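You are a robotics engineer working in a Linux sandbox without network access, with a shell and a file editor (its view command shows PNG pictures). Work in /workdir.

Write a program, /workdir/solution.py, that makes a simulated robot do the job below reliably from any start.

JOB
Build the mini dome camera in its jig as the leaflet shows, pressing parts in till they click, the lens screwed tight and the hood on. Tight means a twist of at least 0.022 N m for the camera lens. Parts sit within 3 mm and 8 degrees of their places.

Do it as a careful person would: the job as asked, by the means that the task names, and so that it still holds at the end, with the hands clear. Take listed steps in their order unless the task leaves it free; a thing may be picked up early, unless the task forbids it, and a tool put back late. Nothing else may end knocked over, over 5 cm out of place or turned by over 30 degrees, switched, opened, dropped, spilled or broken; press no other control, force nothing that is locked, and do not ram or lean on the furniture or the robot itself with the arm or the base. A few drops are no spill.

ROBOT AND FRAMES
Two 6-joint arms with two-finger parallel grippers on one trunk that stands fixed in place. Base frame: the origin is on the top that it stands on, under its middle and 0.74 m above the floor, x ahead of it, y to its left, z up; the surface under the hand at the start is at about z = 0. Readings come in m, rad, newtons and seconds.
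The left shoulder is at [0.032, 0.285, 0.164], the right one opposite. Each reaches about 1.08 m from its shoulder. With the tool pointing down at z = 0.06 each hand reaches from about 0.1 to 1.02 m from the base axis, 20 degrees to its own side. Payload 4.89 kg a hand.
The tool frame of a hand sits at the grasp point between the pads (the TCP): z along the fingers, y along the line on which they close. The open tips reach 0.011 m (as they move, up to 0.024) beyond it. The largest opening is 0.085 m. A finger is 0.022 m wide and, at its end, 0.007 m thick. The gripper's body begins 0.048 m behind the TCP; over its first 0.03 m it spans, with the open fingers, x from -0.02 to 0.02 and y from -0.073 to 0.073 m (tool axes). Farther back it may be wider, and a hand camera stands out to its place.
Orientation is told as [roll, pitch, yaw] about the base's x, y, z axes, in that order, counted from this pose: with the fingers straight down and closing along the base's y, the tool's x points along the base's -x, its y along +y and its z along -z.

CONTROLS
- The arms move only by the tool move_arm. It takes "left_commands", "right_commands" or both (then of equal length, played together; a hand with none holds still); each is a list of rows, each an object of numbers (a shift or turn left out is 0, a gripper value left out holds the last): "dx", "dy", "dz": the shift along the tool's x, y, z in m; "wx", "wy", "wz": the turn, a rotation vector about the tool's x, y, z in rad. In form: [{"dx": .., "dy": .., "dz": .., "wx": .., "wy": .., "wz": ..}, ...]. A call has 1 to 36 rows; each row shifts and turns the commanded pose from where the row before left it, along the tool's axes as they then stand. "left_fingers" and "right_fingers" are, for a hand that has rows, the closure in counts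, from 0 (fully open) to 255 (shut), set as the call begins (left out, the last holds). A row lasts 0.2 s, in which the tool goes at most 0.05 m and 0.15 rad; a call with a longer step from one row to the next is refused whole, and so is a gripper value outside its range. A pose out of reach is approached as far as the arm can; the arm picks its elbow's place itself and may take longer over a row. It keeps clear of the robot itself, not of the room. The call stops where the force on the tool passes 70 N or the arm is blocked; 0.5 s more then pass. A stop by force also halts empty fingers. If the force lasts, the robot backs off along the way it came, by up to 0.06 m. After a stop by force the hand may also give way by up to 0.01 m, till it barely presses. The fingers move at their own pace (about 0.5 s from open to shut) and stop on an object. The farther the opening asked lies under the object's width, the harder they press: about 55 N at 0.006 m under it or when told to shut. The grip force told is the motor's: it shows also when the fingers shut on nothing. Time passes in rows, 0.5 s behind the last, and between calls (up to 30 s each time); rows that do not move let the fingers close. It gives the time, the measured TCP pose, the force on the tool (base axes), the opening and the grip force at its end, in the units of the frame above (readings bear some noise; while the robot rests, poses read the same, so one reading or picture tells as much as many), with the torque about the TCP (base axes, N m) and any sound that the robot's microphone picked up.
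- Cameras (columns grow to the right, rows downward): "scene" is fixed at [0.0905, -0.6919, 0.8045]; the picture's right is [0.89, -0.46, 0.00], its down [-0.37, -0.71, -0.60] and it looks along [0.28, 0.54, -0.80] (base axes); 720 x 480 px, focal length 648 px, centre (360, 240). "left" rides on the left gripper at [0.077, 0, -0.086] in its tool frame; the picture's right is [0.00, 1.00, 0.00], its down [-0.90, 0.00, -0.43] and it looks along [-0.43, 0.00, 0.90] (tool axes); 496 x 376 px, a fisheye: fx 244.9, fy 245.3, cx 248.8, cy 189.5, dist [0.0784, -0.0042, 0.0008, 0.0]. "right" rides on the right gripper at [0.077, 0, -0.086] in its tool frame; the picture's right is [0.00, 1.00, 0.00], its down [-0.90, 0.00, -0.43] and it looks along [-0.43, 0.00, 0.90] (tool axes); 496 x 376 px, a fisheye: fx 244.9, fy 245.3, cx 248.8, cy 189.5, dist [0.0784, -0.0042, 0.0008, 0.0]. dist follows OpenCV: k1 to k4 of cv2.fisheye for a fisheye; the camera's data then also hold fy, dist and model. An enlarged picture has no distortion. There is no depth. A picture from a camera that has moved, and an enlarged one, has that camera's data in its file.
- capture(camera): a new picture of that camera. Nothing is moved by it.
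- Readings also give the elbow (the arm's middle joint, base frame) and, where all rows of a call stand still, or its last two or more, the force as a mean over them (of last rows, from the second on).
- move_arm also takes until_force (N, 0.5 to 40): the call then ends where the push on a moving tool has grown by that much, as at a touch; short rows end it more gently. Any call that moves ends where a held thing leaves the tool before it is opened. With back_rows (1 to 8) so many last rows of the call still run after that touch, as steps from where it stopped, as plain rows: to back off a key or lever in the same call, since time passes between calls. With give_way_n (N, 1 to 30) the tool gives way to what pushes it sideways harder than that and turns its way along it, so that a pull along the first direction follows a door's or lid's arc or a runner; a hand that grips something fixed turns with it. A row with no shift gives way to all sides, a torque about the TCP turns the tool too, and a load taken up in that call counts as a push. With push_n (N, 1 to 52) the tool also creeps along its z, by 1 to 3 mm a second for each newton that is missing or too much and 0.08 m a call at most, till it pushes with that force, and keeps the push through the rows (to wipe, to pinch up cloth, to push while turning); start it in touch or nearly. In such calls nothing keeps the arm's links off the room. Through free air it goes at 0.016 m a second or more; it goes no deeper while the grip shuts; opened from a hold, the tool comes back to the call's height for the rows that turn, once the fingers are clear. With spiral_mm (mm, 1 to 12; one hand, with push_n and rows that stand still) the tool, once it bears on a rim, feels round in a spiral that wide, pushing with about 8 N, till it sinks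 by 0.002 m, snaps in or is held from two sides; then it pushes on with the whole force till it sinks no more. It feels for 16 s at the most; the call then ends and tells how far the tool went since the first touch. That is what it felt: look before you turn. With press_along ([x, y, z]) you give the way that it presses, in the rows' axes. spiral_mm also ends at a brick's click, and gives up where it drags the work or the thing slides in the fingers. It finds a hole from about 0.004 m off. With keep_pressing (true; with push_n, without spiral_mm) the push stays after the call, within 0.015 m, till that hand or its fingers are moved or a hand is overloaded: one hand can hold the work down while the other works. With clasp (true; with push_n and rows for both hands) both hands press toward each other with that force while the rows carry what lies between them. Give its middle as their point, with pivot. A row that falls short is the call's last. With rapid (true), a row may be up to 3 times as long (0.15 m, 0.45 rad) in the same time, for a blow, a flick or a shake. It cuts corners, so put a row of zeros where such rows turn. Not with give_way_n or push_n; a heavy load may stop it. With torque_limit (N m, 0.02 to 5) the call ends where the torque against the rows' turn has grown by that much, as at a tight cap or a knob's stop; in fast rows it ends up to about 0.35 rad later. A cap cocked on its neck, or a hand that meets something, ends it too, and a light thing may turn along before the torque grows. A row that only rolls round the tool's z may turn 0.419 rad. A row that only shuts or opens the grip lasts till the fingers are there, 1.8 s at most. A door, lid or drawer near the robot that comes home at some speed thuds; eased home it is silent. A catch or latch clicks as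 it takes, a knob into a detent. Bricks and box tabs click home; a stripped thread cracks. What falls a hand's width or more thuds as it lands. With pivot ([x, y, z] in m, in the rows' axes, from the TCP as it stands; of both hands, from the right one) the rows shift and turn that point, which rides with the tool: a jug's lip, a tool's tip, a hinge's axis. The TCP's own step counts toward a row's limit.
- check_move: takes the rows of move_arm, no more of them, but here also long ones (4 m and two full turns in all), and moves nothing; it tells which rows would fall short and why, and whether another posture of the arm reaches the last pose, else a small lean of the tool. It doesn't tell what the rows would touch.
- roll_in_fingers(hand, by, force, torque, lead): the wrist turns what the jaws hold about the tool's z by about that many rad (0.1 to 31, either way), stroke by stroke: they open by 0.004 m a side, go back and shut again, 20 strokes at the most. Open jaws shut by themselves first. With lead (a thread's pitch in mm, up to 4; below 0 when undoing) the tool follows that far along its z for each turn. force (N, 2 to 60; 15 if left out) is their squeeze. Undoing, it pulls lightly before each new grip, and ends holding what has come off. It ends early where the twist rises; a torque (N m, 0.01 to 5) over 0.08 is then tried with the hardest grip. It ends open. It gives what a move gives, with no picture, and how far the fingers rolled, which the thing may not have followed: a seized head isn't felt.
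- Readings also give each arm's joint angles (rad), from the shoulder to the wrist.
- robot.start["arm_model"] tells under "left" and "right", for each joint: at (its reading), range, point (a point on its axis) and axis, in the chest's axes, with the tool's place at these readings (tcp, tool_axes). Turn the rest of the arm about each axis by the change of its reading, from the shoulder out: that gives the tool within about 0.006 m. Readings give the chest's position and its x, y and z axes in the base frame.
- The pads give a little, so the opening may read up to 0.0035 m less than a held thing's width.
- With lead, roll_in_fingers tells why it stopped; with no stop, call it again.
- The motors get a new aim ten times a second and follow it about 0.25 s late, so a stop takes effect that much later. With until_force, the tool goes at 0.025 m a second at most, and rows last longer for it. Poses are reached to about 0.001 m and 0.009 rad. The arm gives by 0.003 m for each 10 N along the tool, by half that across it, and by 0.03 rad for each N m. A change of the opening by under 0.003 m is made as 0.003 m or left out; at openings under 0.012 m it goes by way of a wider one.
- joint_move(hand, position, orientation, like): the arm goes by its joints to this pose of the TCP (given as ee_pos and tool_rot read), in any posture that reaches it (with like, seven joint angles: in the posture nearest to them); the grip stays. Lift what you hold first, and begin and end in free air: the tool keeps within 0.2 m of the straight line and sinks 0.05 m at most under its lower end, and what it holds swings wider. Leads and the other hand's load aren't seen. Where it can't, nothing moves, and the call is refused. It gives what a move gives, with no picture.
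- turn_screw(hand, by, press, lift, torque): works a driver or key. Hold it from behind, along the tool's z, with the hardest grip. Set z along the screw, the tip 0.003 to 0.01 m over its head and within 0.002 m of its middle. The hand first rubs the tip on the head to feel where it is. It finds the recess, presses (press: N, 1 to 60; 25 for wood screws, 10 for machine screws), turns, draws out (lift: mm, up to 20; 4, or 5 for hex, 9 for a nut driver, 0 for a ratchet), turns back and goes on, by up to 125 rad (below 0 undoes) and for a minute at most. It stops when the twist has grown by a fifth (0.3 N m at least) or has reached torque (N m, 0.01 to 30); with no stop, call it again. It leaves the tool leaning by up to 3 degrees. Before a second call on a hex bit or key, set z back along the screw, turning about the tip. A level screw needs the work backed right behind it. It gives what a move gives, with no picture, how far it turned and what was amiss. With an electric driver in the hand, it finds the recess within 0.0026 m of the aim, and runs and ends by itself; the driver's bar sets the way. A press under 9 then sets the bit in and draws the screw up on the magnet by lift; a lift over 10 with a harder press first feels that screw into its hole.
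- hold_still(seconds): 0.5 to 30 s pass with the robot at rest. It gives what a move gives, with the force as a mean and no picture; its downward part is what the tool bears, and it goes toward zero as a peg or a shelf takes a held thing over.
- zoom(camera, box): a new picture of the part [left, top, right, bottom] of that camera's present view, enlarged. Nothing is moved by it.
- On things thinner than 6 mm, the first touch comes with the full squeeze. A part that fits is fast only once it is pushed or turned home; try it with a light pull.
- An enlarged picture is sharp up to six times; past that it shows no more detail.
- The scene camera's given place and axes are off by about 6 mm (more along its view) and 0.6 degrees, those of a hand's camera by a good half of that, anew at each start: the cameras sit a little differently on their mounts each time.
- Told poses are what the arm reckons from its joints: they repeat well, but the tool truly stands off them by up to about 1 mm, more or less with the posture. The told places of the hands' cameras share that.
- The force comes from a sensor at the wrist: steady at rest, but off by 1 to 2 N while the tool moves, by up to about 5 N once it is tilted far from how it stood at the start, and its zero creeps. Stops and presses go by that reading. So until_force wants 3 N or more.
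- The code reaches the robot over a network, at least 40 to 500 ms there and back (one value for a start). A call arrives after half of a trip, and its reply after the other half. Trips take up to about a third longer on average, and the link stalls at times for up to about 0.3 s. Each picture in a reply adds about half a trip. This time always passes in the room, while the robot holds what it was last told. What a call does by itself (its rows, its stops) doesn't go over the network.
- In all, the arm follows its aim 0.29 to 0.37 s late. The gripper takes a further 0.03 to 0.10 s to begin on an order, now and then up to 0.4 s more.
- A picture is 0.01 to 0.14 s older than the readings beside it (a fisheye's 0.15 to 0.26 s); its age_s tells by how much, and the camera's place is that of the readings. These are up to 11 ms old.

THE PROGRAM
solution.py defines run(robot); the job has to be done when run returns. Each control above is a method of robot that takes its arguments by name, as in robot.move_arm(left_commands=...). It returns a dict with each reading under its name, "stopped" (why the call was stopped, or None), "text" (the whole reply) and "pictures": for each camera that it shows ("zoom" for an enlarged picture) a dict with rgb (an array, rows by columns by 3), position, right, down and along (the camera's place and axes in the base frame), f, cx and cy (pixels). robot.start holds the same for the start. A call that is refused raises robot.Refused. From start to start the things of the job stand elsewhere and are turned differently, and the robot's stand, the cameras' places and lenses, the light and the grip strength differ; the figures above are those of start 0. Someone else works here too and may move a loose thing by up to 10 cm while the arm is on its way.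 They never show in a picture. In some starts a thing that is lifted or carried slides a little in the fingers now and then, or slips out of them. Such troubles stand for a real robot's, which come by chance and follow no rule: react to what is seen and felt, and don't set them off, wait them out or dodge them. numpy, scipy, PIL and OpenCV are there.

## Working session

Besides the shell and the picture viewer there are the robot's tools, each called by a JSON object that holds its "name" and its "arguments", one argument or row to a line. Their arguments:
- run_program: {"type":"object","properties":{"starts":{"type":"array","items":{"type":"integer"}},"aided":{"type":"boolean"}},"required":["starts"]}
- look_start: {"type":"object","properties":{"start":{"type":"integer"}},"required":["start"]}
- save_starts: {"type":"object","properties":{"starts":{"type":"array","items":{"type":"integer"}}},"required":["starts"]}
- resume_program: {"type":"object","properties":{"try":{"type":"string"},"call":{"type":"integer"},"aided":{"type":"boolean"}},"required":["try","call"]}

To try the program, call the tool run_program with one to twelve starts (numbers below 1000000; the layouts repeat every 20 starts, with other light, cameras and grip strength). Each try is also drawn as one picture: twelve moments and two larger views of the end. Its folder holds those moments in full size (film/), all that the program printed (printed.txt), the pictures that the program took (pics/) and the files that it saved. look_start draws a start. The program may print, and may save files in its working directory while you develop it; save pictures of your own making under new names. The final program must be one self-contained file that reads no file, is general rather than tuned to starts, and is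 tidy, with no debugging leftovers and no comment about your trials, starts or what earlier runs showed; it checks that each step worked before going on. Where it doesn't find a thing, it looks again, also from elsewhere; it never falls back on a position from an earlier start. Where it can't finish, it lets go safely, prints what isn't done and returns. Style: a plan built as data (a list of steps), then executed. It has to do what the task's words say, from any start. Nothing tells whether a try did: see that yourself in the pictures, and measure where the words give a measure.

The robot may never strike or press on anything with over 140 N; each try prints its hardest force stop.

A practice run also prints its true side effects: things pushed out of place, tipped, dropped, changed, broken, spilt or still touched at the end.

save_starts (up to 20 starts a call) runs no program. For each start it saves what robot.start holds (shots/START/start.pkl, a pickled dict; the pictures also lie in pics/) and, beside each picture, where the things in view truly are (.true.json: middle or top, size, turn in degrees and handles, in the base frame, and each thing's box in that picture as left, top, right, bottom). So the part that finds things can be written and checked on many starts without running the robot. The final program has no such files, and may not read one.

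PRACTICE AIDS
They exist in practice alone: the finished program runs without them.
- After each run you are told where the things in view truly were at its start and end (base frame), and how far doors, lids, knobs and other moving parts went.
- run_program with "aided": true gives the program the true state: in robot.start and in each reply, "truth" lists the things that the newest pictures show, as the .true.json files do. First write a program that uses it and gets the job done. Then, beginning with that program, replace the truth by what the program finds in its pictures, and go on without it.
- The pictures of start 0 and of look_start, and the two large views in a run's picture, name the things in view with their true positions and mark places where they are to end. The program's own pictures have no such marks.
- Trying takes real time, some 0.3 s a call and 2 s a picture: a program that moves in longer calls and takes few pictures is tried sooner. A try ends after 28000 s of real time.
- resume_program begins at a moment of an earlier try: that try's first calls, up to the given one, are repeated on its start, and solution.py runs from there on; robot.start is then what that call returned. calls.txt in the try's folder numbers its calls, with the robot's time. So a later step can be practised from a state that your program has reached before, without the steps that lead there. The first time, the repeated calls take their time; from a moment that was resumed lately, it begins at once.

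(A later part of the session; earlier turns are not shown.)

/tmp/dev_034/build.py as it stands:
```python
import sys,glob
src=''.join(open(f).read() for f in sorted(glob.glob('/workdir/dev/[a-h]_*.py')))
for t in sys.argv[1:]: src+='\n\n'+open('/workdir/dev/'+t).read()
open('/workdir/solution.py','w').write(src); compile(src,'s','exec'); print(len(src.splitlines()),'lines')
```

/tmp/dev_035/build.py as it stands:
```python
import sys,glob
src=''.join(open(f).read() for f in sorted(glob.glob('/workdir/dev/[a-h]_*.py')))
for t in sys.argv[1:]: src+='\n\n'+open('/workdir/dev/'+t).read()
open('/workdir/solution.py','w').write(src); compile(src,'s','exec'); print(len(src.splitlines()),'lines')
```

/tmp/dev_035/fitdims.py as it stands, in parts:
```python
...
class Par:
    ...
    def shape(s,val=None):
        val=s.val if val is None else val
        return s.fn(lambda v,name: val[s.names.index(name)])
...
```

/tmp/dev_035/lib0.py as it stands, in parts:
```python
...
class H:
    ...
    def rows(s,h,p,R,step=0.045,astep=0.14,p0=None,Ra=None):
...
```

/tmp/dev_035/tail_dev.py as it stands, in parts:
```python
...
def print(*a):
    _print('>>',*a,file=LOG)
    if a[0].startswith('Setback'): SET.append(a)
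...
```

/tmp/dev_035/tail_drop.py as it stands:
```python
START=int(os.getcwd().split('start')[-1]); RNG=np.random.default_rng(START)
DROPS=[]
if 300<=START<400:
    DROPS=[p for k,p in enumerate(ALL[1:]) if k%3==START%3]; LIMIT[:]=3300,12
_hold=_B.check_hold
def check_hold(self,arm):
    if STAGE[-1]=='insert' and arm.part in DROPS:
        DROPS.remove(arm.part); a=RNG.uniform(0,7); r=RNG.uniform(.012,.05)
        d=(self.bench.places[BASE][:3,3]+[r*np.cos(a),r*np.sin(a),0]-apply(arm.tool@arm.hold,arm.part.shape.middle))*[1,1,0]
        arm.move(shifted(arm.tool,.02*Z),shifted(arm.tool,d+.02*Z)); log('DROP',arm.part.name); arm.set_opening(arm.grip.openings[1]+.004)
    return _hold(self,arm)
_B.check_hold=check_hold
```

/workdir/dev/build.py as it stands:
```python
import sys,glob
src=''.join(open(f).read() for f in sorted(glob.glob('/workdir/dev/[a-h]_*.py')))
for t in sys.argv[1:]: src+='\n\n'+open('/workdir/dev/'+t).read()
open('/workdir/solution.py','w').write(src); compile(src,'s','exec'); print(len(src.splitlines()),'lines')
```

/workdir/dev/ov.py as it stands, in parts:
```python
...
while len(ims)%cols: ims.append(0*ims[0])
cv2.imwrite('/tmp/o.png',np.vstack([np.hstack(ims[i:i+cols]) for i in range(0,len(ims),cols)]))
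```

{"name": "run_program", "arguments": {
  "starts": [401,412,416,402,407,419,410,418]
}}

```text
start 401: the program ran to its end; ended at 1426 s after 743 calls; force stops 0; side effects: none; picture: runs/035_start401/film.png
truly, at the start (base frame, m): sealing ring middle [0.37, 0.265, 0.018], turned -90.0 degrees; infrared lamp ring middle [0.35, -0.2, 0.021], turned -90.0 degrees; dome liner middle [0.426, -0.344, 0.022], turned 57.0 degrees; round circuit board middle [0.407, 0.095, 0.021], turned 7.0 degrees; power module middle [0.463, 0.239, 0.009], turned 3.0 degrees; speaker middle [0.295, -0.176, 0.015], turned 162.0 degrees; microphone middle [0.295, 0.177, 0.012], turned -137.0 degrees; pan ring middle [0.434, -0.255, 0.024], turned 179.0 degrees; camera eyeball middle [0.264, -0.287, 0.022], turned 36.0 degrees; image sensor middle [0.377, -0.142, 0.017], turned 90.0 degrees; camera lens middle [0.438, -0.099, 0.016], turned 81.0 degrees; mini dome hood middle [0.39, -0.02, 0.047], turned -90.0 degrees; dome leaflet middle [0.57, -0.02, 0.133], turned -90.0 degrees; dome kit board middle [0.305, -0.02, 0.011], turned -90.0 degrees; mini dome base middle [0.252, -0.02, 0.024], turned -90.0 degrees
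truly, at the end (base frame, m): sealing ring middle [0.245, -0.019, 0.02], turned -102.0 degrees; infrared lamp ring middle [0.245, -0.019, 0.072], turned -125.0 degrees; dome liner middle [0.245, -0.019, 0.054], turned 92.0 degrees; round circuit board middle [0.245, -0.019, 0.029], turned -91.0 degrees; power module middle [0.245, -0.053, 0.032], turned 89.0 degrees; speaker middle [0.246, 0.014, 0.03], turned 158.0 degrees; microphone middle [0.269, 0.004, 0.031], turned -166.0 degrees; pan ring middle [0.245, -0.019, 0.05], turned 86.0 degrees; camera eyeball middle [0.245, -0.019, 0.055], turned 86.0 degrees; image sensor middle [0.245, -0.019, 0.072], turned 86.0 degrees; camera lens middle [0.245, -0.019, 0.082], turned 74.0 degrees; mini dome hood middle [0.245, -0.019, 0.06], turned -98.0 degrees
The sealing ring is in.
The circuit board is in.
The microphone is in.
The speaker is in.
The power module is in.
The pan ring is in.
The eyeball is in.
The image sensor is in.
The lamp ring is in.
The lens is in.
The liner is in.
The hood is in.

start 412: the program ran to its end; ended at 1606 s after 768 calls; force stops 0; side effects: none; picture: runs/035_start412/film.png
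truly, at the start (base frame, m): sealing ring middle [0.37, 0.115, 0.018], turned -90.0 degrees; infrared lamp ring middle [0.35, -0.35, 0.021], turned -90.0 degrees; dome liner middle [0.325, -0.48, 0.022], turned -81.0 degrees; round circuit board middle [0.37, -0.02, 0.025], turned -70.0 degrees; power module middle [0.252, -0.322, 0.011], turned 98.0 degrees; speaker middle [0.242, -0.002, 0.015], turned -135.0 degrees; microphone middle [0.278, -0.24, 0.012], turned -150.0 degrees; pan ring middle [0.242, -0.491, 0.024], turned -16.0 degrees; camera eyeball middle [0.399, -0.556, 0.015], turned 139.0 degrees; image sensor middle [0.425, -0.372, 0.017], turned 64.0 degrees; camera lens middle [0.432, -0.305, 0.016], turned -63.0 degrees; mini dome hood middle [0.39, -0.17, 0.047], turned -90.0 degrees; dome leaflet middle [0.575, -0.122, 0.133], turned -89.0 degrees; dome kit board middle [0.305, -0.17, 0.011], turned -90.0 degrees; mini dome base middle [0.252, -0.17, 0.024], turned -90.0 degrees
truly, at the end (base frame, m): sealing ring middle [0.246, -0.17, 0.02], turned -119.0 degrees; infrared lamp ring middle [0.247, -0.17, 0.072], turned -153.0 degrees; dome liner middle [0.246, -0.169, 0.054], turned -45.0 degrees; round circuit board middle [0.246, -0.17, 0.029], turned -90.0 degrees; power module middle [0.246, -0.204, 0.032], turned -90.0 degrees; speaker middle [0.246, -0.137, 0.03], turned -139.0 degrees; microphone middle [0.269, -0.146, 0.031], turned 166.0 degrees; pan ring middle [0.246, -0.17, 0.05], turned -93.0 degrees; camera eyeball middle [0.246, -0.17, 0.055], turned 87.0 degrees; image sensor middle [0.246, -0.17, 0.072], turned 84.0 degrees; camera lens middle [0.246, -0.17, 0.082], turned -157.0 degrees; mini dome hood middle [0.246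, -0.17, 0.06], turned -95.0 degrees
The sealing ring is in.
The circuit board is in.
The microphone is in.
The speaker is in.
The power module is in.
The pan ring is in.
Setback: the eyeball slipped out of the fingers.
The eyeball is in.
The image sensor is in.
The lamp ring is in.
The lens is in.
The liner is in.
The hood is in.

start 416: the program ran to its end; ended at 1650 s after 790 calls; force stops 0; side effects: none; picture: runs/035_start416/film.png
truly, at the start (base frame, m): sealing ring middle [0.42, 0.312, 0.028], turned -91.0 degrees; infrared lamp ring middle [0.4, -0.15, 0.021], turned -90.0 degrees; dome liner middle [0.305, -0.095, 0.022], turned -42.0 degrees; round circuit board middle [0.429, 0.233, 0.023], turned 50.0 degrees; power module middle [0.373, 0.397, 0.008], turned 90.0 degrees; speaker middle [0.311, 0.352, 0.015], turned -70.0 degrees; microphone middle [0.309, 0.296, 0.012], turned 159.0 degrees; pan ring middle [0.36, -0.336, 0.022], turned 175.0 degrees; camera eyeball middle [0.526, -0.261, 0.015], turned -68.0 degrees; image sensor middle [0.476, -0.065, 0.017], turned 101.0 degrees; camera lens middle [0.483, -0.097, 0.016], turned -179.0 degrees; mini dome hood middle [0.44, 0.03, 0.047], turned -90.0 degrees; dome leaflet middle [0.62, 0.03, 0.133], turned -90.0 degrees; teal t-shirt middle [0.371, 0.714, 0.046], its own corners (two of the hem, then the upper outer ends) [[0.414, 0.812, 0.002], [0.395, 0.78, 0.001], [0.331, 0.81, 0.031], [0.346, 0.81, 0.004]], the middle of its top edge [0.35, 0.655, 0.079], 12% lying open; dome kit board middle [0.355, 0.03, 0.011], turned -90.0 degrees; mini dome base middle [0.302, 0.03, 0.024], turned -90.0 degrees
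truly, at the end (base frame, m): sealing ring middle [0.296, 0.03, 0.02], turned -96.0 degrees; infrared lamp ring middle [0.296, 0.03, 0.072], turned -179.0 degrees; dome liner middle [0.295, 0.03, 0.054], turned -2.0 degrees; round circuit board middle [0.296, 0.03, 0.029], turned -90.0 degrees; power module middle [0.296, -0.004, 0.032], turned -90.0 degrees; speaker middle [0.296, 0.063, 0.03], turned -70.0 degrees; microphone middle [0.319, 0.054, 0.031], turned 77.0 degrees; pan ring middle [0.296, 0.03, 0.05], turned -90.0 degrees; camera eyeball middle [0.296, 0.03, 0.055], turned -90.0 degrees; image sensor middle [0.296, 0.03, 0.072], turned 180.0 degrees; camera lens middle [0.296, 0.03, 0.082], turned 153.0 degrees; mini dome hood middle [0.296, 0.03, 0.06], turned -96.0 degrees
The sealing ring is in.
Setback: the fingers didn't get round the circuit board.
The circuit board is in.
The microphone is in.
The speaker is in.
The power module is in.
The pan ring is in.
The eyeball is in.
The image sensor is in.
The lamp ring is in.
The lens is in.
The liner is in.
The hood is in.

start 402: the program ran to its end; ended at 1479 s after 755 calls; force stops 0; side effects: none; picture: runs/035_start402/film.png
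truly, at the start (base frame, m): sealing ring middle [0.42, 0.212, 0.027], turned -90.0 degrees; infrared lamp ring middle [0.4, -0.25, 0.021], turned -90.0 degrees; dome liner middle [0.322, -0.388, 0.022], turned 75.0 degrees; round circuit board middle [0.409, 0.129, 0.023], turned -169.0 degrees; power module middle [0.387, 0.304, 0.003], turned -11.0 degrees; speaker middle [0.52, 0.218, 0.007], turned 123.0 degrees; microphone middle [0.296, 0.191, 0.012], turned -29.0 degrees; pan ring middle [0.444, -0.417, 0.024], turned -172.0 degrees; camera eyeball middle [0.334, -0.253, 0.022], turned -153.0 degrees; image sensor middle [0.482, -0.144, 0.017], turned 178.0 degrees; camera lens middle [0.438, -0.16, 0.016], turned 62.0 degrees; mini dome hood middle [0.44, -0.07, 0.047], turned -90.0 degrees; dome leaflet middle [0.62, -0.073, 0.133], turned -90.0 degrees; dome kit board middle [0.355, -0.07, 0.011], turned -90.0 degrees; mini dome base middle [0.302, -0.07, 0.024], turned -90.0 degrees
truly, at the end (base frame, m): sealing ring middle [0.295, -0.07, 0.02], turned -141.0 degrees; infrared lamp ring middle [0.296, -0.07, 0.072], turned -33.0 degrees; dome liner middle [0.296, -0.07, 0.054], turned 115.0 degrees; round circuit board middle [0.296, -0.07, 0.029], turned -90.0 degrees; power module middle [0.296, -0.104, 0.032], turned -90.0 degrees; speaker middle [0.296, -0.037, 0.03], turned 118.0 degrees; microphone middle [0.319, -0.047, 0.031], turned 164.0 degrees; pan ring middle [0.296, -0.07, 0.05], turned -93.0 degrees; camera eyeball middle [0.296, -0.07, 0.055], turned -92.0 degrees; image sensor middle [0.296, -0.07, 0.072], turned 177.0 degrees; camera lens middle [0.296, -0.07, 0.082], turned 55.0 degrees; mini dome hood middle [0.296, -0.07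, 0.06], turned -94.0 degrees
The sealing ring is in.
The circuit board is in.
The microphone is in.
The speaker is in.
The power module is in.
The pan ring is in.
The eyeball is in.
The image sensor is in.
The lamp ring is in.
The lens is in.
The liner is in.
The hood is in.

start 407: the program ran to its end; ended at 1707 s after 837 calls; force stops 0; side effects: none; picture: runs/035_start407/film.png
truly, at the start (base frame, m): sealing ring middle [0.37, 0.262, 0.028], turned -90.0 degrees; infrared lamp ring middle [0.35, -0.2, 0.021], turned -90.0 degrees; dome liner middle [0.397, -0.274, 0.022], turned -52.0 degrees; round circuit board middle [0.362, 0.19, 0.023], turned -91.0 degrees; power module middle [0.216, 0.173, 0.011], turned -168.0 degrees; speaker middle [0.232, 0.13, 0.015], turned -161.0 degrees; microphone middle [0.25, 0.254, 0.012], turned -144.0 degrees; pan ring middle [0.255, -0.145, 0.024], turned -75.0 degrees; camera eyeball middle [0.276, -0.305, 0.022], turned -38.0 degrees; image sensor middle [0.354, -0.159, 0.017], turned -129.0 degrees; camera lens middle [0.394, -0.156, 0.016], turned -45.0 degrees; mini dome hood middle [0.398, -0.049, 0.047], turned 81.0 degrees; dome leaflet middle [0.576, -0.025, 0.133], turned -91.0 degrees; teal t-shirt middle [0.321, 0.664, 0.046], its own corners (two of the hem, then the upper outer ends) [[0.364, 0.762, 0.002], [0.345, 0.73, 0.001], [0.281, 0.76, 0.031], [0.296, 0.76, 0.004]], the middle of its top edge [0.3, 0.605, 0.079], 12% lying open; dome kit board middle [0.305, -0.02, 0.011], turned -90.0 degrees; mini dome base middle [0.252, -0.02, 0.024], turned -90.0 degrees
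truly, at the end (base frame, m): sealing ring middle [0.246, -0.019, 0.02], turned -97.0 degrees; infrared lamp ring middle [0.246, -0.019, 0.072], turned -62.0 degrees; dome liner middle [0.245, -0.018, 0.054], turned -15.0 degrees; round circuit board middle [0.245, -0.019, 0.029], turned -91.0 degrees; microphone middle [0.269, 0.004, 0.031], turned -161.0 degrees; pan ring middle [0.245, -0.019, 0.05], turned -93.0 degrees; camera eyeball middle [0.245, -0.019, 0.055], turned 87.0 degrees; camera lens middle [0.246, -0.019, 0.082], turned -32.0 degrees; mini dome hood middle [0.245, -0.019, 0.06], turned 69.0 degrees
The sealing ring is in.
The circuit board is in.
Setback: the fingers didn't get round the microphone.
The microphone is in.
The speaker is in.
The power module is in.
The pan ring is in.
The eyeball is in.
The image sensor is in.
The lamp ring is in.
The lens is in.
The liner is in.
The hood is in.

start 419: the program ran to its end; ended at 1611 s after 822 calls; force stops 0; side effects: none; picture: runs/035_start419/film.png
truly, at the start (base frame, m): sealing ring middle [0.42, 0.215, 0.018], turned -90.0 degrees; infrared lamp ring middle [0.4, -0.25, 0.021], turned -90.0 degrees; dome liner middle [0.437, -0.351, 0.022], turned 37.0 degrees; round circuit board middle [0.42, 0.08, 0.025], turned -70.0 degrees; power module middle [0.495, 0.193, 0.011], turned 149.0 degrees; speaker middle [0.352, 0.285, 0.015], turned -55.0 degrees; microphone middle [0.328, 0.218, 0.012], turned -104.0 degrees; pan ring middle [0.227, -0.337, 0.024], turned 13.0 degrees; camera eyeball middle [0.342, -0.36, 0.022], turned -138.0 degrees; image sensor middle [0.474, -0.267, 0.017], turned 60.0 degrees; camera lens middle [0.439, -0.191, 0.016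], turned -172.0 degrees; mini dome hood middle [0.44, -0.07, 0.047], turned -90.0 degrees; dome leaflet middle [0.62, -0.07, 0.133], turned -90.0 degrees; dome kit board middle [0.355, -0.07, 0.011], turned -90.0 degrees; teal t-shirt middle [0.371, 0.614, 0.046], its own corners (two of the hem, then the upper outer ends) [[0.414, 0.712, 0.002], [0.395, 0.68, 0.001], [0.331, 0.71, 0.031], [0.346, 0.71, 0.004]], the middle of its top edge [0.35, 0.555, 0.079], 12% lying open; mini dome base middle [0.302, -0.07, 0.024], turned -90.0 degrees
truly, at the end (base frame, m): sealing ring middle [0.295, -0.069, 0.02], turned -98.0 degrees; infrared lamp ring middle [0.296, -0.069, 0.072], turned -123.0 degrees; dome liner middle [0.295, -0.069, 0.054], turned 76.0 degrees; round circuit board middle [0.296, -0.069, 0.029], turned -92.0 degrees; power module middle [0.294, -0.103, 0.032], turned 88.0 degrees; speaker middle [0.297, -0.036, 0.03], turned -65.0 degrees; microphone middle [0.32, -0.047, 0.031], turned 163.0 degrees; pan ring middle [0.296, -0.069, 0.05], turned -94.0 degrees; camera eyeball middle [0.296, -0.069, 0.055], turned -94.0 degrees; camera lens middle [0.296, -0.069, 0.082], turned 174.0 degrees; mini dome hood middle [0.296, -0.069, 0.06], turned -98.0 degrees
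The sealing ring is in.
The circuit board is in.
The microphone is in.
The speaker is in.
The power module is in.
The pan ring is in.
The eyeball is in.
The image sensor is in.
Setback: the lamp ring slipped out of the fingers.
The lamp ring is in.
The lens is in.
The liner is in.
The hood is in.

start 410: the program ran to its end; ended at 1888 s after 833 calls; force stops 0; side effects: none; picture: runs/035_start410/film.png
truly, at the start (base frame, m): sealing ring middle [0.37, 0.165, 0.018], turned -90.0 degrees; infrared lamp ring middle [0.35, -0.3, 0.021], turned -90.0 degrees; dome liner middle [0.217, -0.36, 0.022], turned 164.0 degrees; round circuit board middle [0.37, 0.03, 0.025], turned -70.0 degrees; power module middle [0.3, 0.147, 0.011], turned -128.0 degrees; speaker middle [0.235, 0.087, 0.015], turned -15.0 degrees; microphone middle [0.389, 0.247, 0.004], turned 86.0 degrees; pan ring middle [0.213, -0.012, 0.024], turned 57.0 degrees; camera eyeball middle [0.303, -0.464, 0.022], turned -162.0 degrees; image sensor middle [0.446, -0.273, 0.017], turned -82.0 degrees; camera lens middle [0.395, -0.228, 0.016], turned -166.0 degrees; mini dome hood middle [0.39, -0.12, 0.047], turned -90.0 degrees; dome leaflet middle [0.574, -0.073, 0.133], turned -90.0 degrees; dome kit board middle [0.305, -0.12, 0.011], turned -90.0 degrees; mini dome base middle [0.252, -0.12, 0.024], turned -90.0 degrees
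truly, at the end (base frame, m): sealing ring middle [0.246, -0.12, 0.02], turned -97.0 degrees; infrared lamp ring middle [0.245, -0.12, 0.072], turned -31.0 degrees; dome liner middle [0.246, -0.121, 0.054], turned -162.0 degrees; round circuit board middle [0.246, -0.12, 0.029], turned -91.0 degrees; power module middle [0.246, -0.154, 0.032], turned -90.0 degrees; speaker middle [0.246, -0.087, 0.03], turned -44.0 degrees; microphone middle [0.269, -0.097, 0.031], turned -45.0 degrees; pan ring middle [0.246, -0.12, 0.05], turned 89.0 degrees; camera eyeball middle [0.246, -0.12, 0.055], turned -91.0 degrees; image sensor middle [0.246, -0.12, 0.072], turned -92.0 degrees; camera lens middle [0.246, -0.12, 0.082], turned -173.0 degrees; mini dome hood middle [0.246, -0.12, 0.06], turned -97.0 degrees
Setback: the fingers didn't get round the sealing ring.
The sealing ring is in.
The circuit board is in.
The microphone is in.
The speaker is in.
The power module is in.
The pan ring is in.
The eyeball is in.
The image sensor is in.
The lamp ring is in.
The lens is in.
The liner is in.
The hood is in.

start 418: the program ran to its end; ended at 1614 s after 778 calls; force stops 0; side effects: none; picture: runs/035_start418/film.png
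truly, at the start (base frame, m): sealing ring middle [0.37, 0.165, 0.018], turned -90.0 degrees; infrared lamp ring middle [0.35, -0.3, 0.021], turned -90.0 degrees; dome liner middle [0.326, -0.411, 0.022], turned -47.0 degrees; round circuit board middle [0.341, 0.08, 0.021], turned 143.0 degrees; power module middle [0.218, 0.053, 0.011], turned -76.0 degrees; speaker middle [0.249, 0.025, 0.015], turned 28.0 degrees; microphone middle [0.287, 0.194, 0.012], turned 108.0 degrees; pan ring middle [0.211, -0.404, 0.024], turned 112.0 degrees; camera eyeball middle [0.291, -0.267, 0.022], turned 141.0 degrees; image sensor middle [0.451, -0.205, 0.017], turned 175.0 degrees; camera lens middle [0.333, -0.052, 0.016], turned 110.0 degrees; mini dome hood middle [0.396, -0.128, 0.047], turned 88.0 degrees; dome leaflet middle [0.577, -0.088, 0.133], turned -90.0 degrees; dome kit board middle [0.305, -0.12, 0.011], turned -90.0 degrees; mini dome base middle [0.252, -0.12, 0.024], turned -90.0 degrees
truly, at the end (base frame, m): sealing ring middle [0.246, -0.12, 0.02], turned -120.0 degrees; infrared lamp ring middle [0.245, -0.119, 0.072], turned -151.0 degrees; dome liner middle [0.245, -0.12, 0.054], turned -3.0 degrees; round circuit board middle [0.246, -0.12, 0.029], turned -90.0 degrees; power module middle [0.246, -0.154, 0.032], turned 89.0 degrees; speaker middle [0.246, -0.087, 0.03], turned 43.0 degrees; microphone middle [0.269, -0.096, 0.031], turned 165.0 degrees; pan ring middle [0.246, -0.12, 0.05], turned 88.0 degrees; camera eyeball middle [0.246, -0.12, 0.055], turned -92.0 degrees; image sensor middle [0.246, -0.12, 0.072], turned 178.0 degrees; camera lens middle [0.246, -0.12, 0.082], turned 103.0 degrees; mini dome hood middle [0.246, -0.12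, 0.06], turned 84.0 degrees
The sealing ring is in.
The circuit board is in.
Setback: the fingers didn't get round the microphone.
The microphone is in.
The speaker is in.
The power module is in.
The pan ring is in.
The eyeball is in.
The image sensor is in.
The lamp ring is in.
The lens is in.
The liner is in.
The hood is in.
```

```bash
cd /workdir; cp solution.py dev/solution_035.txt; ls runs/035_start407 runs/035_start407/film; grep -c . runs/035_start407/calls.txt; head -5 runs/035_start407/calls.txt | cut -c1-400
```

```text
runs/035_start407:
calls.txt
film
film.png
pics
printed.txt
solution.py

runs/035_start407/film:
00_0s.png
01_51s.png
02_121s.png
03_196s.png
04_280s.png
05_405s.png
06_564s.png
07_791s.png
08_1027s.png
09_1266s.png
10_1479s.png
11_1707s.png
837
1 4.1 s move_arm
2 7.3 s move_arm
3 7.4 s zoom
4 7.6 s zoom
5 10.7 s move_arm
```

View /workdir/runs/035_start407/film.png

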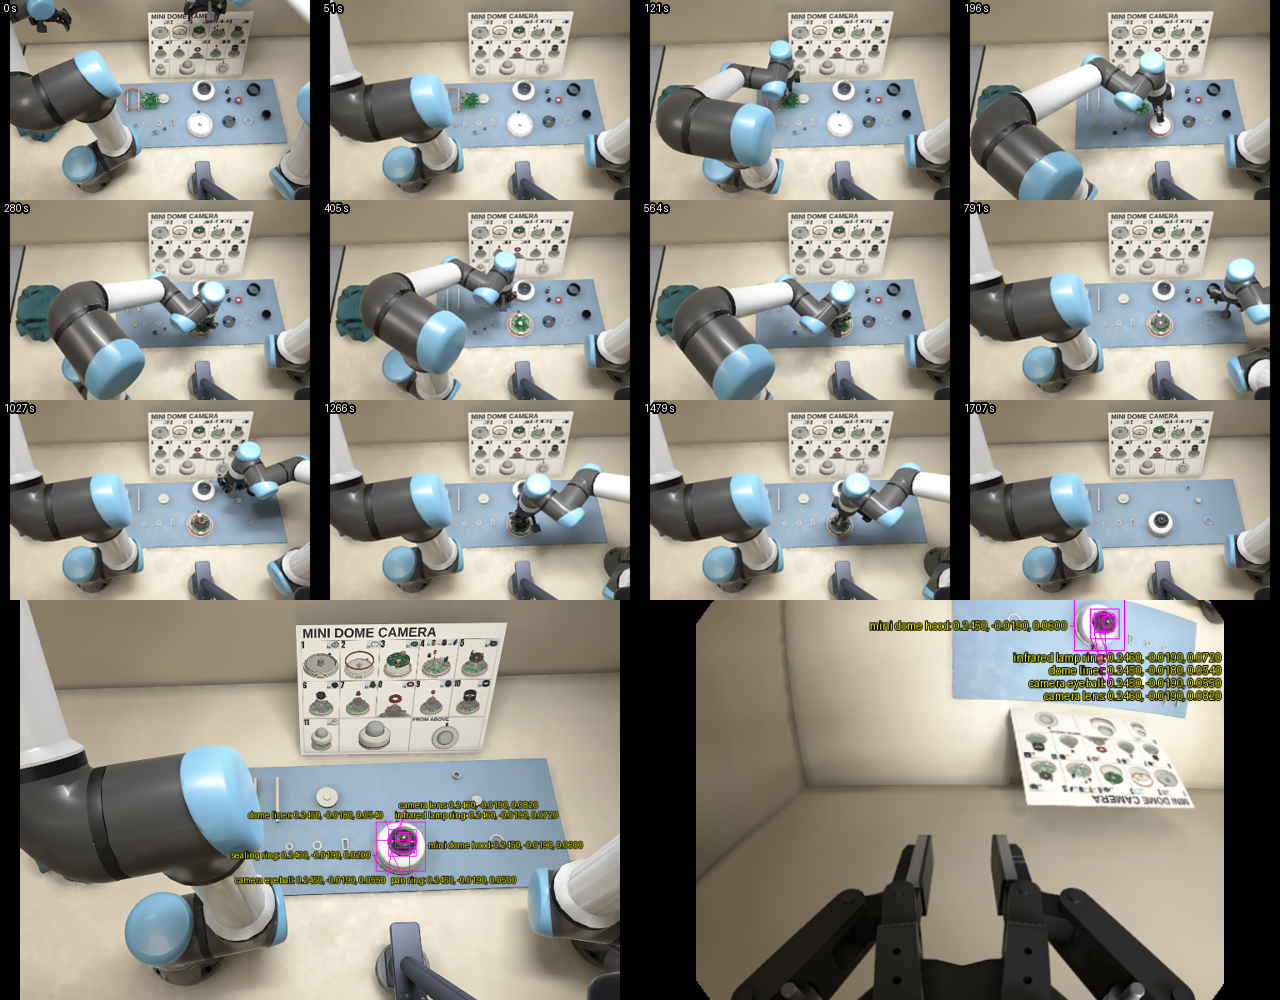

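```bash
cd /workdir; ls runs/035_start407/pics | head -5; cat > dev/seq.py <<'E'
import sys,glob,re
run=glob.glob(f'/workdir/runs/*{sys.argv[1]}*')[0]; lo,hi=int(sys.argv[2]),int(sys.argv[3])
out=[];n=0
for l in open(run+'/calls.txt'):
    k,t,_,name=l.split()[:4]
    if not lo<=int(k)<=hi: continue
    if name=='zoom': out.append(f'[{n}m] Z{k}@{float(t):.0f}'); n=0
    else: n+=1
print(' '.join(out))
E
for s in 407 418 416 410; do echo $s; python3 dev/seq.py 035_start$s 36 240; done; ls runs/035_start407/pics/*.png | wc -l
```

```text
000_left.json
000_left.png
000_right.json
000_right.png
000_scene.json
407
[0m] Z36@95 [1m] Z38@100 [1m] Z40@105 [1m] Z42@110 [1m] Z44@113 [12m] Z57@145 [1m] Z59@150 [1m] Z61@155 [7m] Z69@175 [0m] Z70@175 [9m] Z80@193 [1m] Z82@196 [1m] Z84@202 [1m] Z86@206 [1m] Z88@212 [9m] Z98@237 [0m] Z99@238 [12m] Z112@261 [1m] Z114@265 [16m] Z131@298 [1m] Z133@304 [1m] Z135@311 [9m] Z145@335 [1m] Z147@341 [1m] Z149@346 [1m] Z151@350 [1m] Z153@355 [1m] Z155@360 [1m] Z157@383 [12m] Z170@412 [1m] Z172@418 [1m] Z174@428 [9m] Z184@456 [0m] Z185@457 [11m] Z197@486 [0m] Z198@486 [15m] Z214@520 [1m] Z216@523 [1m] Z218@529 [9m] Z228@552 [0m] Z229@552
418
[0m] Z36@89 [1m] Z38@94 [1m] Z40@99 [7m] Z48@120 [0m] Z49@120 [8m] Z58@135 [1m] Z60@138 [1m] Z62@142 [1m] Z64@147 [2m] Z67@159 [9m] Z77@184 [0m] Z78@185 [11m] Z90@206 [1m] Z92@209 [17m] Z110@247 [1m] Z112@252 [1m] Z114@264 [9m] Z124@285 [1m] Z126@290 [1m] Z128@296 [1m] Z130@300 [1m] Z132@304 [1m] Z134@308 [1m] Z136@344 [12m] Z149@372 [1m] Z151@378 [1m] Z153@388 [8m] Z162@413 [0m] Z163@413 [9m] Z173@442 [0m] Z174@442 [10m] Z185@469 [1m] Z187@474 [2m] Z190@486 [7m] Z198@504 [0m] Z199@504 [13m] Z213@534 [1m] Z215@539 [1m] Z217@545 [9m] Z227@571 [0m] Z228@572 [9m] Z238@594 [0m] Z239@594
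416
[0m] Z36@94 [1m] Z38@98 [1m] Z40@102 [1m] Z42@107 [1m] Z44@114 [10m] Z55@144 [1m] Z57@147 [1m] Z59@153 [6m] Z66@171 [0m] Z67@171 [9m] Z77@190 [1m] Z79@195 [2m] Z82@205 [1m] Z84@209 [1m] Z86@214 [9m] Z96@236 [1m] Z98@240 [1m] Z100@245 [1m] Z102@248 [1m] Z104@252 [1m] Z106@256 [1m] Z108@262 [8m] Z117@288 [0m] Z118@289 [12m] Z131@315 [1m] Z133@319 [19m] Z153@359 [1m] Z155@365 [1m] Z157@384 [8m] Z166@412 [0m] Z167@413 [10m] Z178@438 [0m] Z179@438 [9m] Z189@463 [1m] Z191@467 [1m] Z193@472 [7m] Z201@492 [0m] Z202@492 [15m] Z218@521 [1m] Z220@525 [1m] Z222@532 [7m] Z230@556 [0m] Z231@556
410
[0m] Z36@111 [1m] Z38@116 [2m] Z41@128 [9m] Z51@158 [1m] Z53@163 [2m] Z56@174 [7m] Z64@196 [0m] Z65@196 [8m] Z74@214 [1m] Z76@217 [2m] Z79@229 [1m] Z81@234 [2m] Z84@247 [8m] Z93@269 [0m] Z94@270 [12m] Z107@296 [1m] Z109@300 [19m] Z129@344 [1m] Z131@350 [1m] Z133@376 [12m] Z146@411 [1m] Z148@417 [2m] Z151@433 [9m] Z161@462 [0m] Z162@462 [11m] Z174@493 [0m] Z175@494 [13m] Z189@521 [1m] Z191@526 [2m] Z194@541 [7m] Z202@561 [0m] Z203@561 [12m] Z216@590 [1m] Z218@595 [1m] Z220@605 [8m] Z229@631 [0m] Z230@632 [9m] Z240@658
115
```

```bash
cd /workdir; ls runs/035_start407/pics | sed -n 7,14p; cat > dev/pv.py <<'E'
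# pv.py size run:call,call ... -> /tmp/o.png (pictures of a final-build run, by call number)
import sys,glob,cv2,numpy as np
S=int(sys.argv[1]); rows=[]
for a in sys.argv[2:]:
    r,cs=a.split(':'); run=glob.glob(f'/workdir/runs/*{r}*')[0]
    zs=[int(l.split()[0]) for l in open(run+'/calls.txt') if l.split()[3]=='zoom']
    fs=sorted(glob.glob(run+'/pics/*zoom*.png'))
    row=[]
    for c in cs.split(','):
        im=cv2.resize(cv2.imread(fs[zs.index(int(c))]),(S,S),interpolation=cv2.INTER_AREA)[::-1,::-1].copy()
        cv2.putText(im,r[-3:]+' '+c,(3,14),0,.5,(0,255,255),1); row.append(im)
    rows.append(np.hstack(row))
w=max(r.shape[1] for r in rows)
cv2.imwrite('/tmp/o.png',np.vstack([np.pad(r,((0,0),(0,w-r.shape[1]),(0,0))) for r in rows]))
E
python3 dev/pv.py 250 035_start407:131,133,135,145,147 035_start418:110,112,114,124,126 035_start416:82,84,86,96,98 035_start410:36,38,41,51,53
```

```text
004_zoom.json
004_zoom.png
005_zoom.json
005_zoom.png
007_zoom.json
007_zoom.png
008_zoom.json
008_zoom.png
```

View /tmp/o.png

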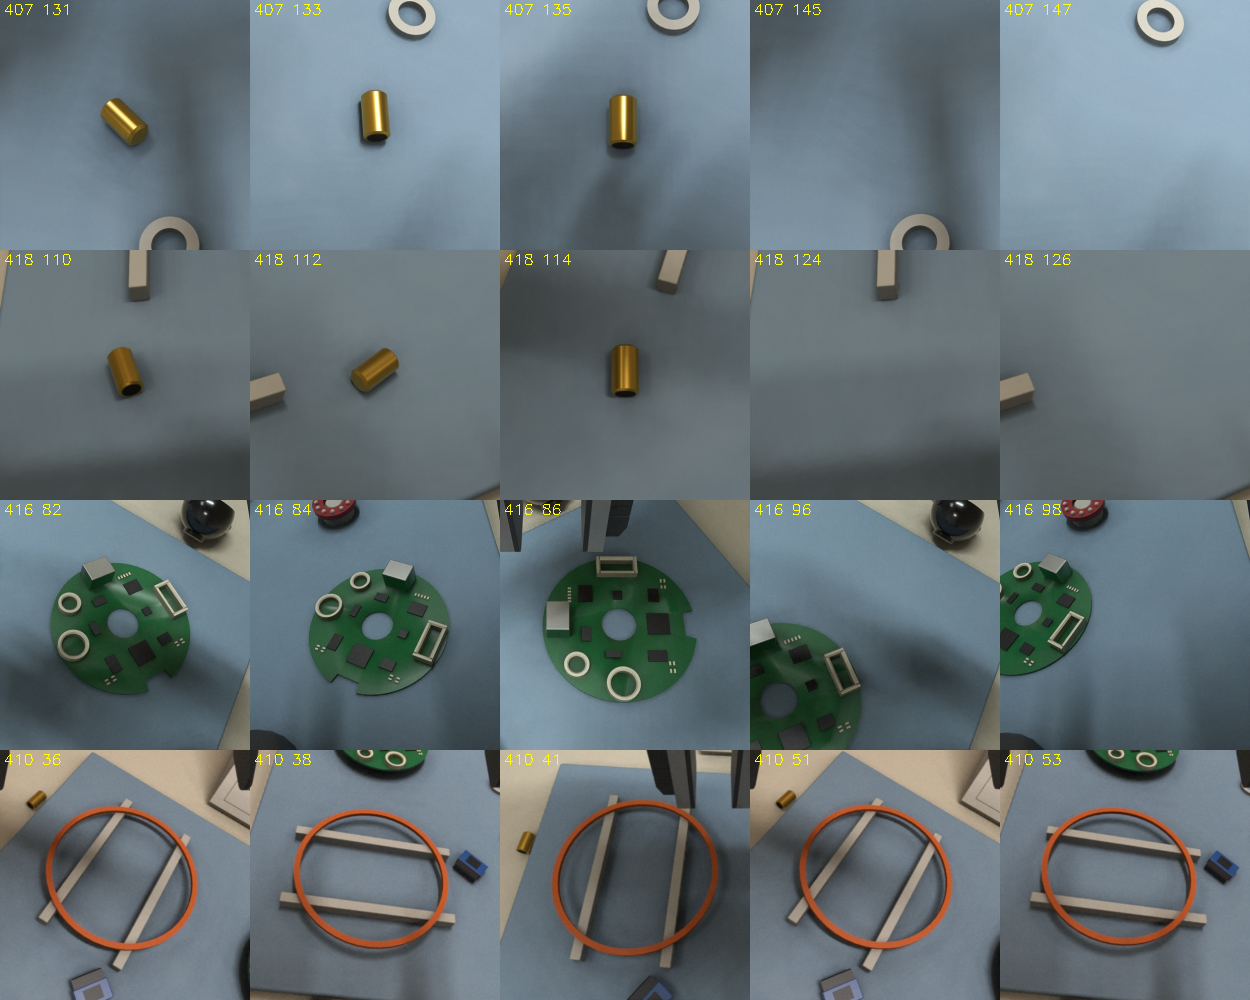

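```bash
cd /workdir; for d in runs/03[34]_start*; do echo -n "$(basename $d): "; awk '/^TAKE sealing/{f=1;n=0;printf "%s | ",$0;next} f&&/fingers=/{n++; if(n>=2){match($0,/fingers=[0-9]+/); a=substr($0,RSTART,RLENGTH); match($0,/w[0-9.]+ g[0-9]+/); printf "%s %s; ",a,substr($0,RSTART,RLENGTH)}} f&&/look/{k++; if(k%2==0)f=0}' $d/log.txt | cut -c1-260; echo; done; python3 dev/seq.py 035_start410 38 70; sed -n 41,66p runs/035_start410/calls.txt | tr '\n' ';'
```

```text
033_start245: TAKE sealing ring left w5 c0.0 tilt0 | fingers=251 w4.3 g44; 

033_start249: TAKE sealing ring left w5 c0.0 tilt0 | fingers=251 w4.5 g45; 

033_start252: TAKE sealing ring right w5 c0.0 tilt0 | fingers=251 w4.5 g39; 

033_start253: TAKE sealing ring left w5 c0.0 tilt0 | fingers=251 w4.4 g51; 

033_start254: TAKE sealing ring left w5 c0.0 tilt0 | fingers=251 w4.4 g42; 

033_start255: 
033_start257: TAKE sealing ring left w5 c0.0 tilt0 | fingers=251 w4.5 g39; 

033_start258: TAKE sealing ring left w5 c0.5 tilt0 | fingers=251 w0.0 g35; fingers=213 w14.0 g0; fingers=0 w84.8 g0; TAKE sealing ring left w5 c0.0 tilt0 | fingers=251 w4.5 g43; 

033_start259: TAKE sealing ring left w5 c0.0 tilt0 | fingers=251 w4.4 g50; fingers=0 w85.1 g0; 

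034_start255: TAKE sealing ring left w5 c0.0 tilt0 | fingers=251 w4.4 g42; 

034_start259: TAKE sealing ring left w5 c0.0 tilt0 | fingers=251 w4.4 g50; 

034_start301: TAKE sealing ring left w5 c0.0 tilt0 | fingers=251 w4.4 g56; 

034_start302: TAKE sealing ring left w5 c0.0 tilt0 | fingers=251 w4.4 g45; 

034_start303: TAKE sealing ring left w5 c0.0 tilt0 | fingers=251 w4.3 g44; fingers=201 w18.0 g0; TAKE sealing ring right w5 c0.5 tilt15 | fingers=251 w0.0 g37; fingers=213 w13.9 g0; fingers=0 w85.2 g0; TAKE sealing ring right w5 c0.0 tilt11 | fingers=251 w4.3 g44; fingers=0

034_start305: TAKE sealing ring left w5 c0.0 tilt0 | fingers=251 w4.3 g57; 

034_start309: TAKE sealing ring left w5 c0.0 tilt0 | fingers=251 w4.3 g50; fingers=201 w18.1 g0; TAKE sealing ring right w5 c0.0 tilt19 | fingers=251 w4.1 g50; fingers=0 w85.3 g0; TAKE sealing ring right w5 c0.5 tilt16 | fingers=251 w0.0 g40; fingers=213 w14.0 g0; fingers=0

034_start313: TAKE sealing ring left w5 c0.0 tilt0 | fingers=251 w4.4 g53; fingers=0 w84.7 g0; TAKE sealing ring left w5 c0.0 tilt0 | fingers=251 w4.4 g53; 

[0m] Z38@116 [2m] Z41@128 [9m] Z51@158 [1m] Z53@163 [2m] Z56@174 [7m] Z64@196 [0m] Z65@196
41 128.3 s zoom;42 133.7 s move_arm;43 136.4 s move_arm;44 139.2 s move_arm;45 141.1 s move_arm;46 143.3 s move_arm;47 145.0 s move_arm;48 146.8 s move_arm;49 152.5 s move_arm;50 157.3 s move_arm;51 157.6 s zoom;52 162.5 s move_arm;53 162.8 s zoom;54 168.3 s move_arm;55 174.1 s move_arm;56 174.4 s zoom;57 179.8 s move_arm;58 182.6 s move_arm;59 185.3 s move_arm;60 187.4 s move_arm;61 189.1 s move_arm;62 191.4 s move_arm;63 195.6 s move_arm;64 195.9 s zoom;65 196.5 s zoom;66 198.3 s move_arm;
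```

```bash
cd /workdir; cat > solution.py <<'E'
def run(robot):
    print(" | ".join(l for l in robot.start["text"].splitlines() if not l.startswith(("chest",)) and "joint" not in l and "elbow" not in l))
E
```

```text
(no output)
```

{"name": "resume_program", "arguments": {
  "try": "035_start410",
  "call": 46
}}

```text
start 410: the program ran to its end; ended at 143 s after 0 calls; force stops 0; side effects: md gasket is still touched; picture: runs/036_start410/film.png
truly, at the start (base frame, m): sealing ring middle [0.37, 0.165, 0.018], turned -90.0 degrees; infrared lamp ring middle [0.35, -0.3, 0.021], turned -90.0 degrees; dome liner middle [0.217, -0.36, 0.022], turned 164.0 degrees; round circuit board middle [0.37, 0.03, 0.025], turned -70.0 degrees; power module middle [0.3, 0.147, 0.011], turned -128.0 degrees; speaker middle [0.235, 0.087, 0.015], turned -15.0 degrees; microphone middle [0.389, 0.247, 0.004], turned 86.0 degrees; pan ring middle [0.213, -0.012, 0.024], turned 57.0 degrees; camera eyeball middle [0.303, -0.464, 0.022], turned -162.0 degrees; image sensor middle [0.446, -0.273, 0.017], turned -82.0 degrees; camera lens middle [0.395, -0.228, 0.016], turned -166.0 degrees; mini dome hood middle [0.39, -0.12, 0.047], turned -90.0 degrees; dome leaflet middle [0.574, -0.073, 0.133], turned -90.0 degrees; dome kit board middle [0.305, -0.12, 0.011], turned -90.0 degrees; mini dome base middle [0.252, -0.12, 0.024], turned -90.0 degrees
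truly, at the end (base frame, m): sealing ring middle [0.372, 0.163, 0.02], turned -93.0 degrees; infrared lamp ring middle [0.35, -0.3, 0.021], turned -90.0 degrees; dome liner middle [0.217, -0.36, 0.022], turned 164.0 degrees; round circuit board middle [0.37, 0.03, 0.025], turned -70.0 degrees; power module middle [0.3, 0.147, 0.011], turned -128.0 degrees; speaker middle [0.235, 0.087, 0.015], turned -15.0 degrees; microphone middle [0.389, 0.247, 0.004], turned 86.0 degrees; pan ring middle [0.213, -0.012, 0.024], turned 57.0 degrees; camera eyeball middle [0.303, -0.464, 0.022], turned -161.0 degrees; image sensor middle [0.446, -0.273, 0.017], turned -82.0 degrees; camera lens middle [0.395, -0.228, 0.016], turned -166.0 degrees; mini dome hood middle [0.39, -0.12, 0.047], turned -90.0 degrees; dome kit board middle [0.305, -0.12, 0.011], turned -90.0 degrees; mini dome base middle [0.252, -0.12, 0.024], turned -90.0 degrees; dome leaflet middle [0.574, -0.073, 0.133], turned -90.0 degrees; teal t-shirt middle [0.321, 0.564, 0.046], its own corners (two of the hem, then the upper outer ends) [[0.364, 0.662, 0.002], [0.345, 0.63, 0.001], [0.281, 0.66, 0.031], [0.296, 0.66, 0.004]], the middle of its top edge [0.3, 0.505, 0.079], 12% lying open
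clock: 143.3 | left_ee_pos: [0.5, 0.361, 0.5995] | left_tool_rot: [-0.002, 0.001, -0.002] | left_contact_force: [0.7, -0.5, -0.1] | left_mean force: [0.63, -0.7, -0.16] | left_ft_torque: [0.07, 0.1, 0.0] | left_grip_width: 0.0851 | left_gripper_force: 0.0 | right_ee_pos: [0.3739, 0.1176, 0.0408] | right_tool_rot: [-0.005, -0.001, 0.08] | right_contact_force: [0.4, 1.0, 1.4] | right_mean force: [0.3, 0.67, 1.34] | right_ft_torque: [-0.15, 0.04, -0.04] | right_grip_width: 0.0 | right_gripper_force: 36.3
```

```bash
cd /workdir/dev; export OMP_NUM_THREADS=1 OPENBLAS_NUM_THREADS=1; python3 build.py tail_dev.py tail_drop.py
```

```text
2012 lines
```

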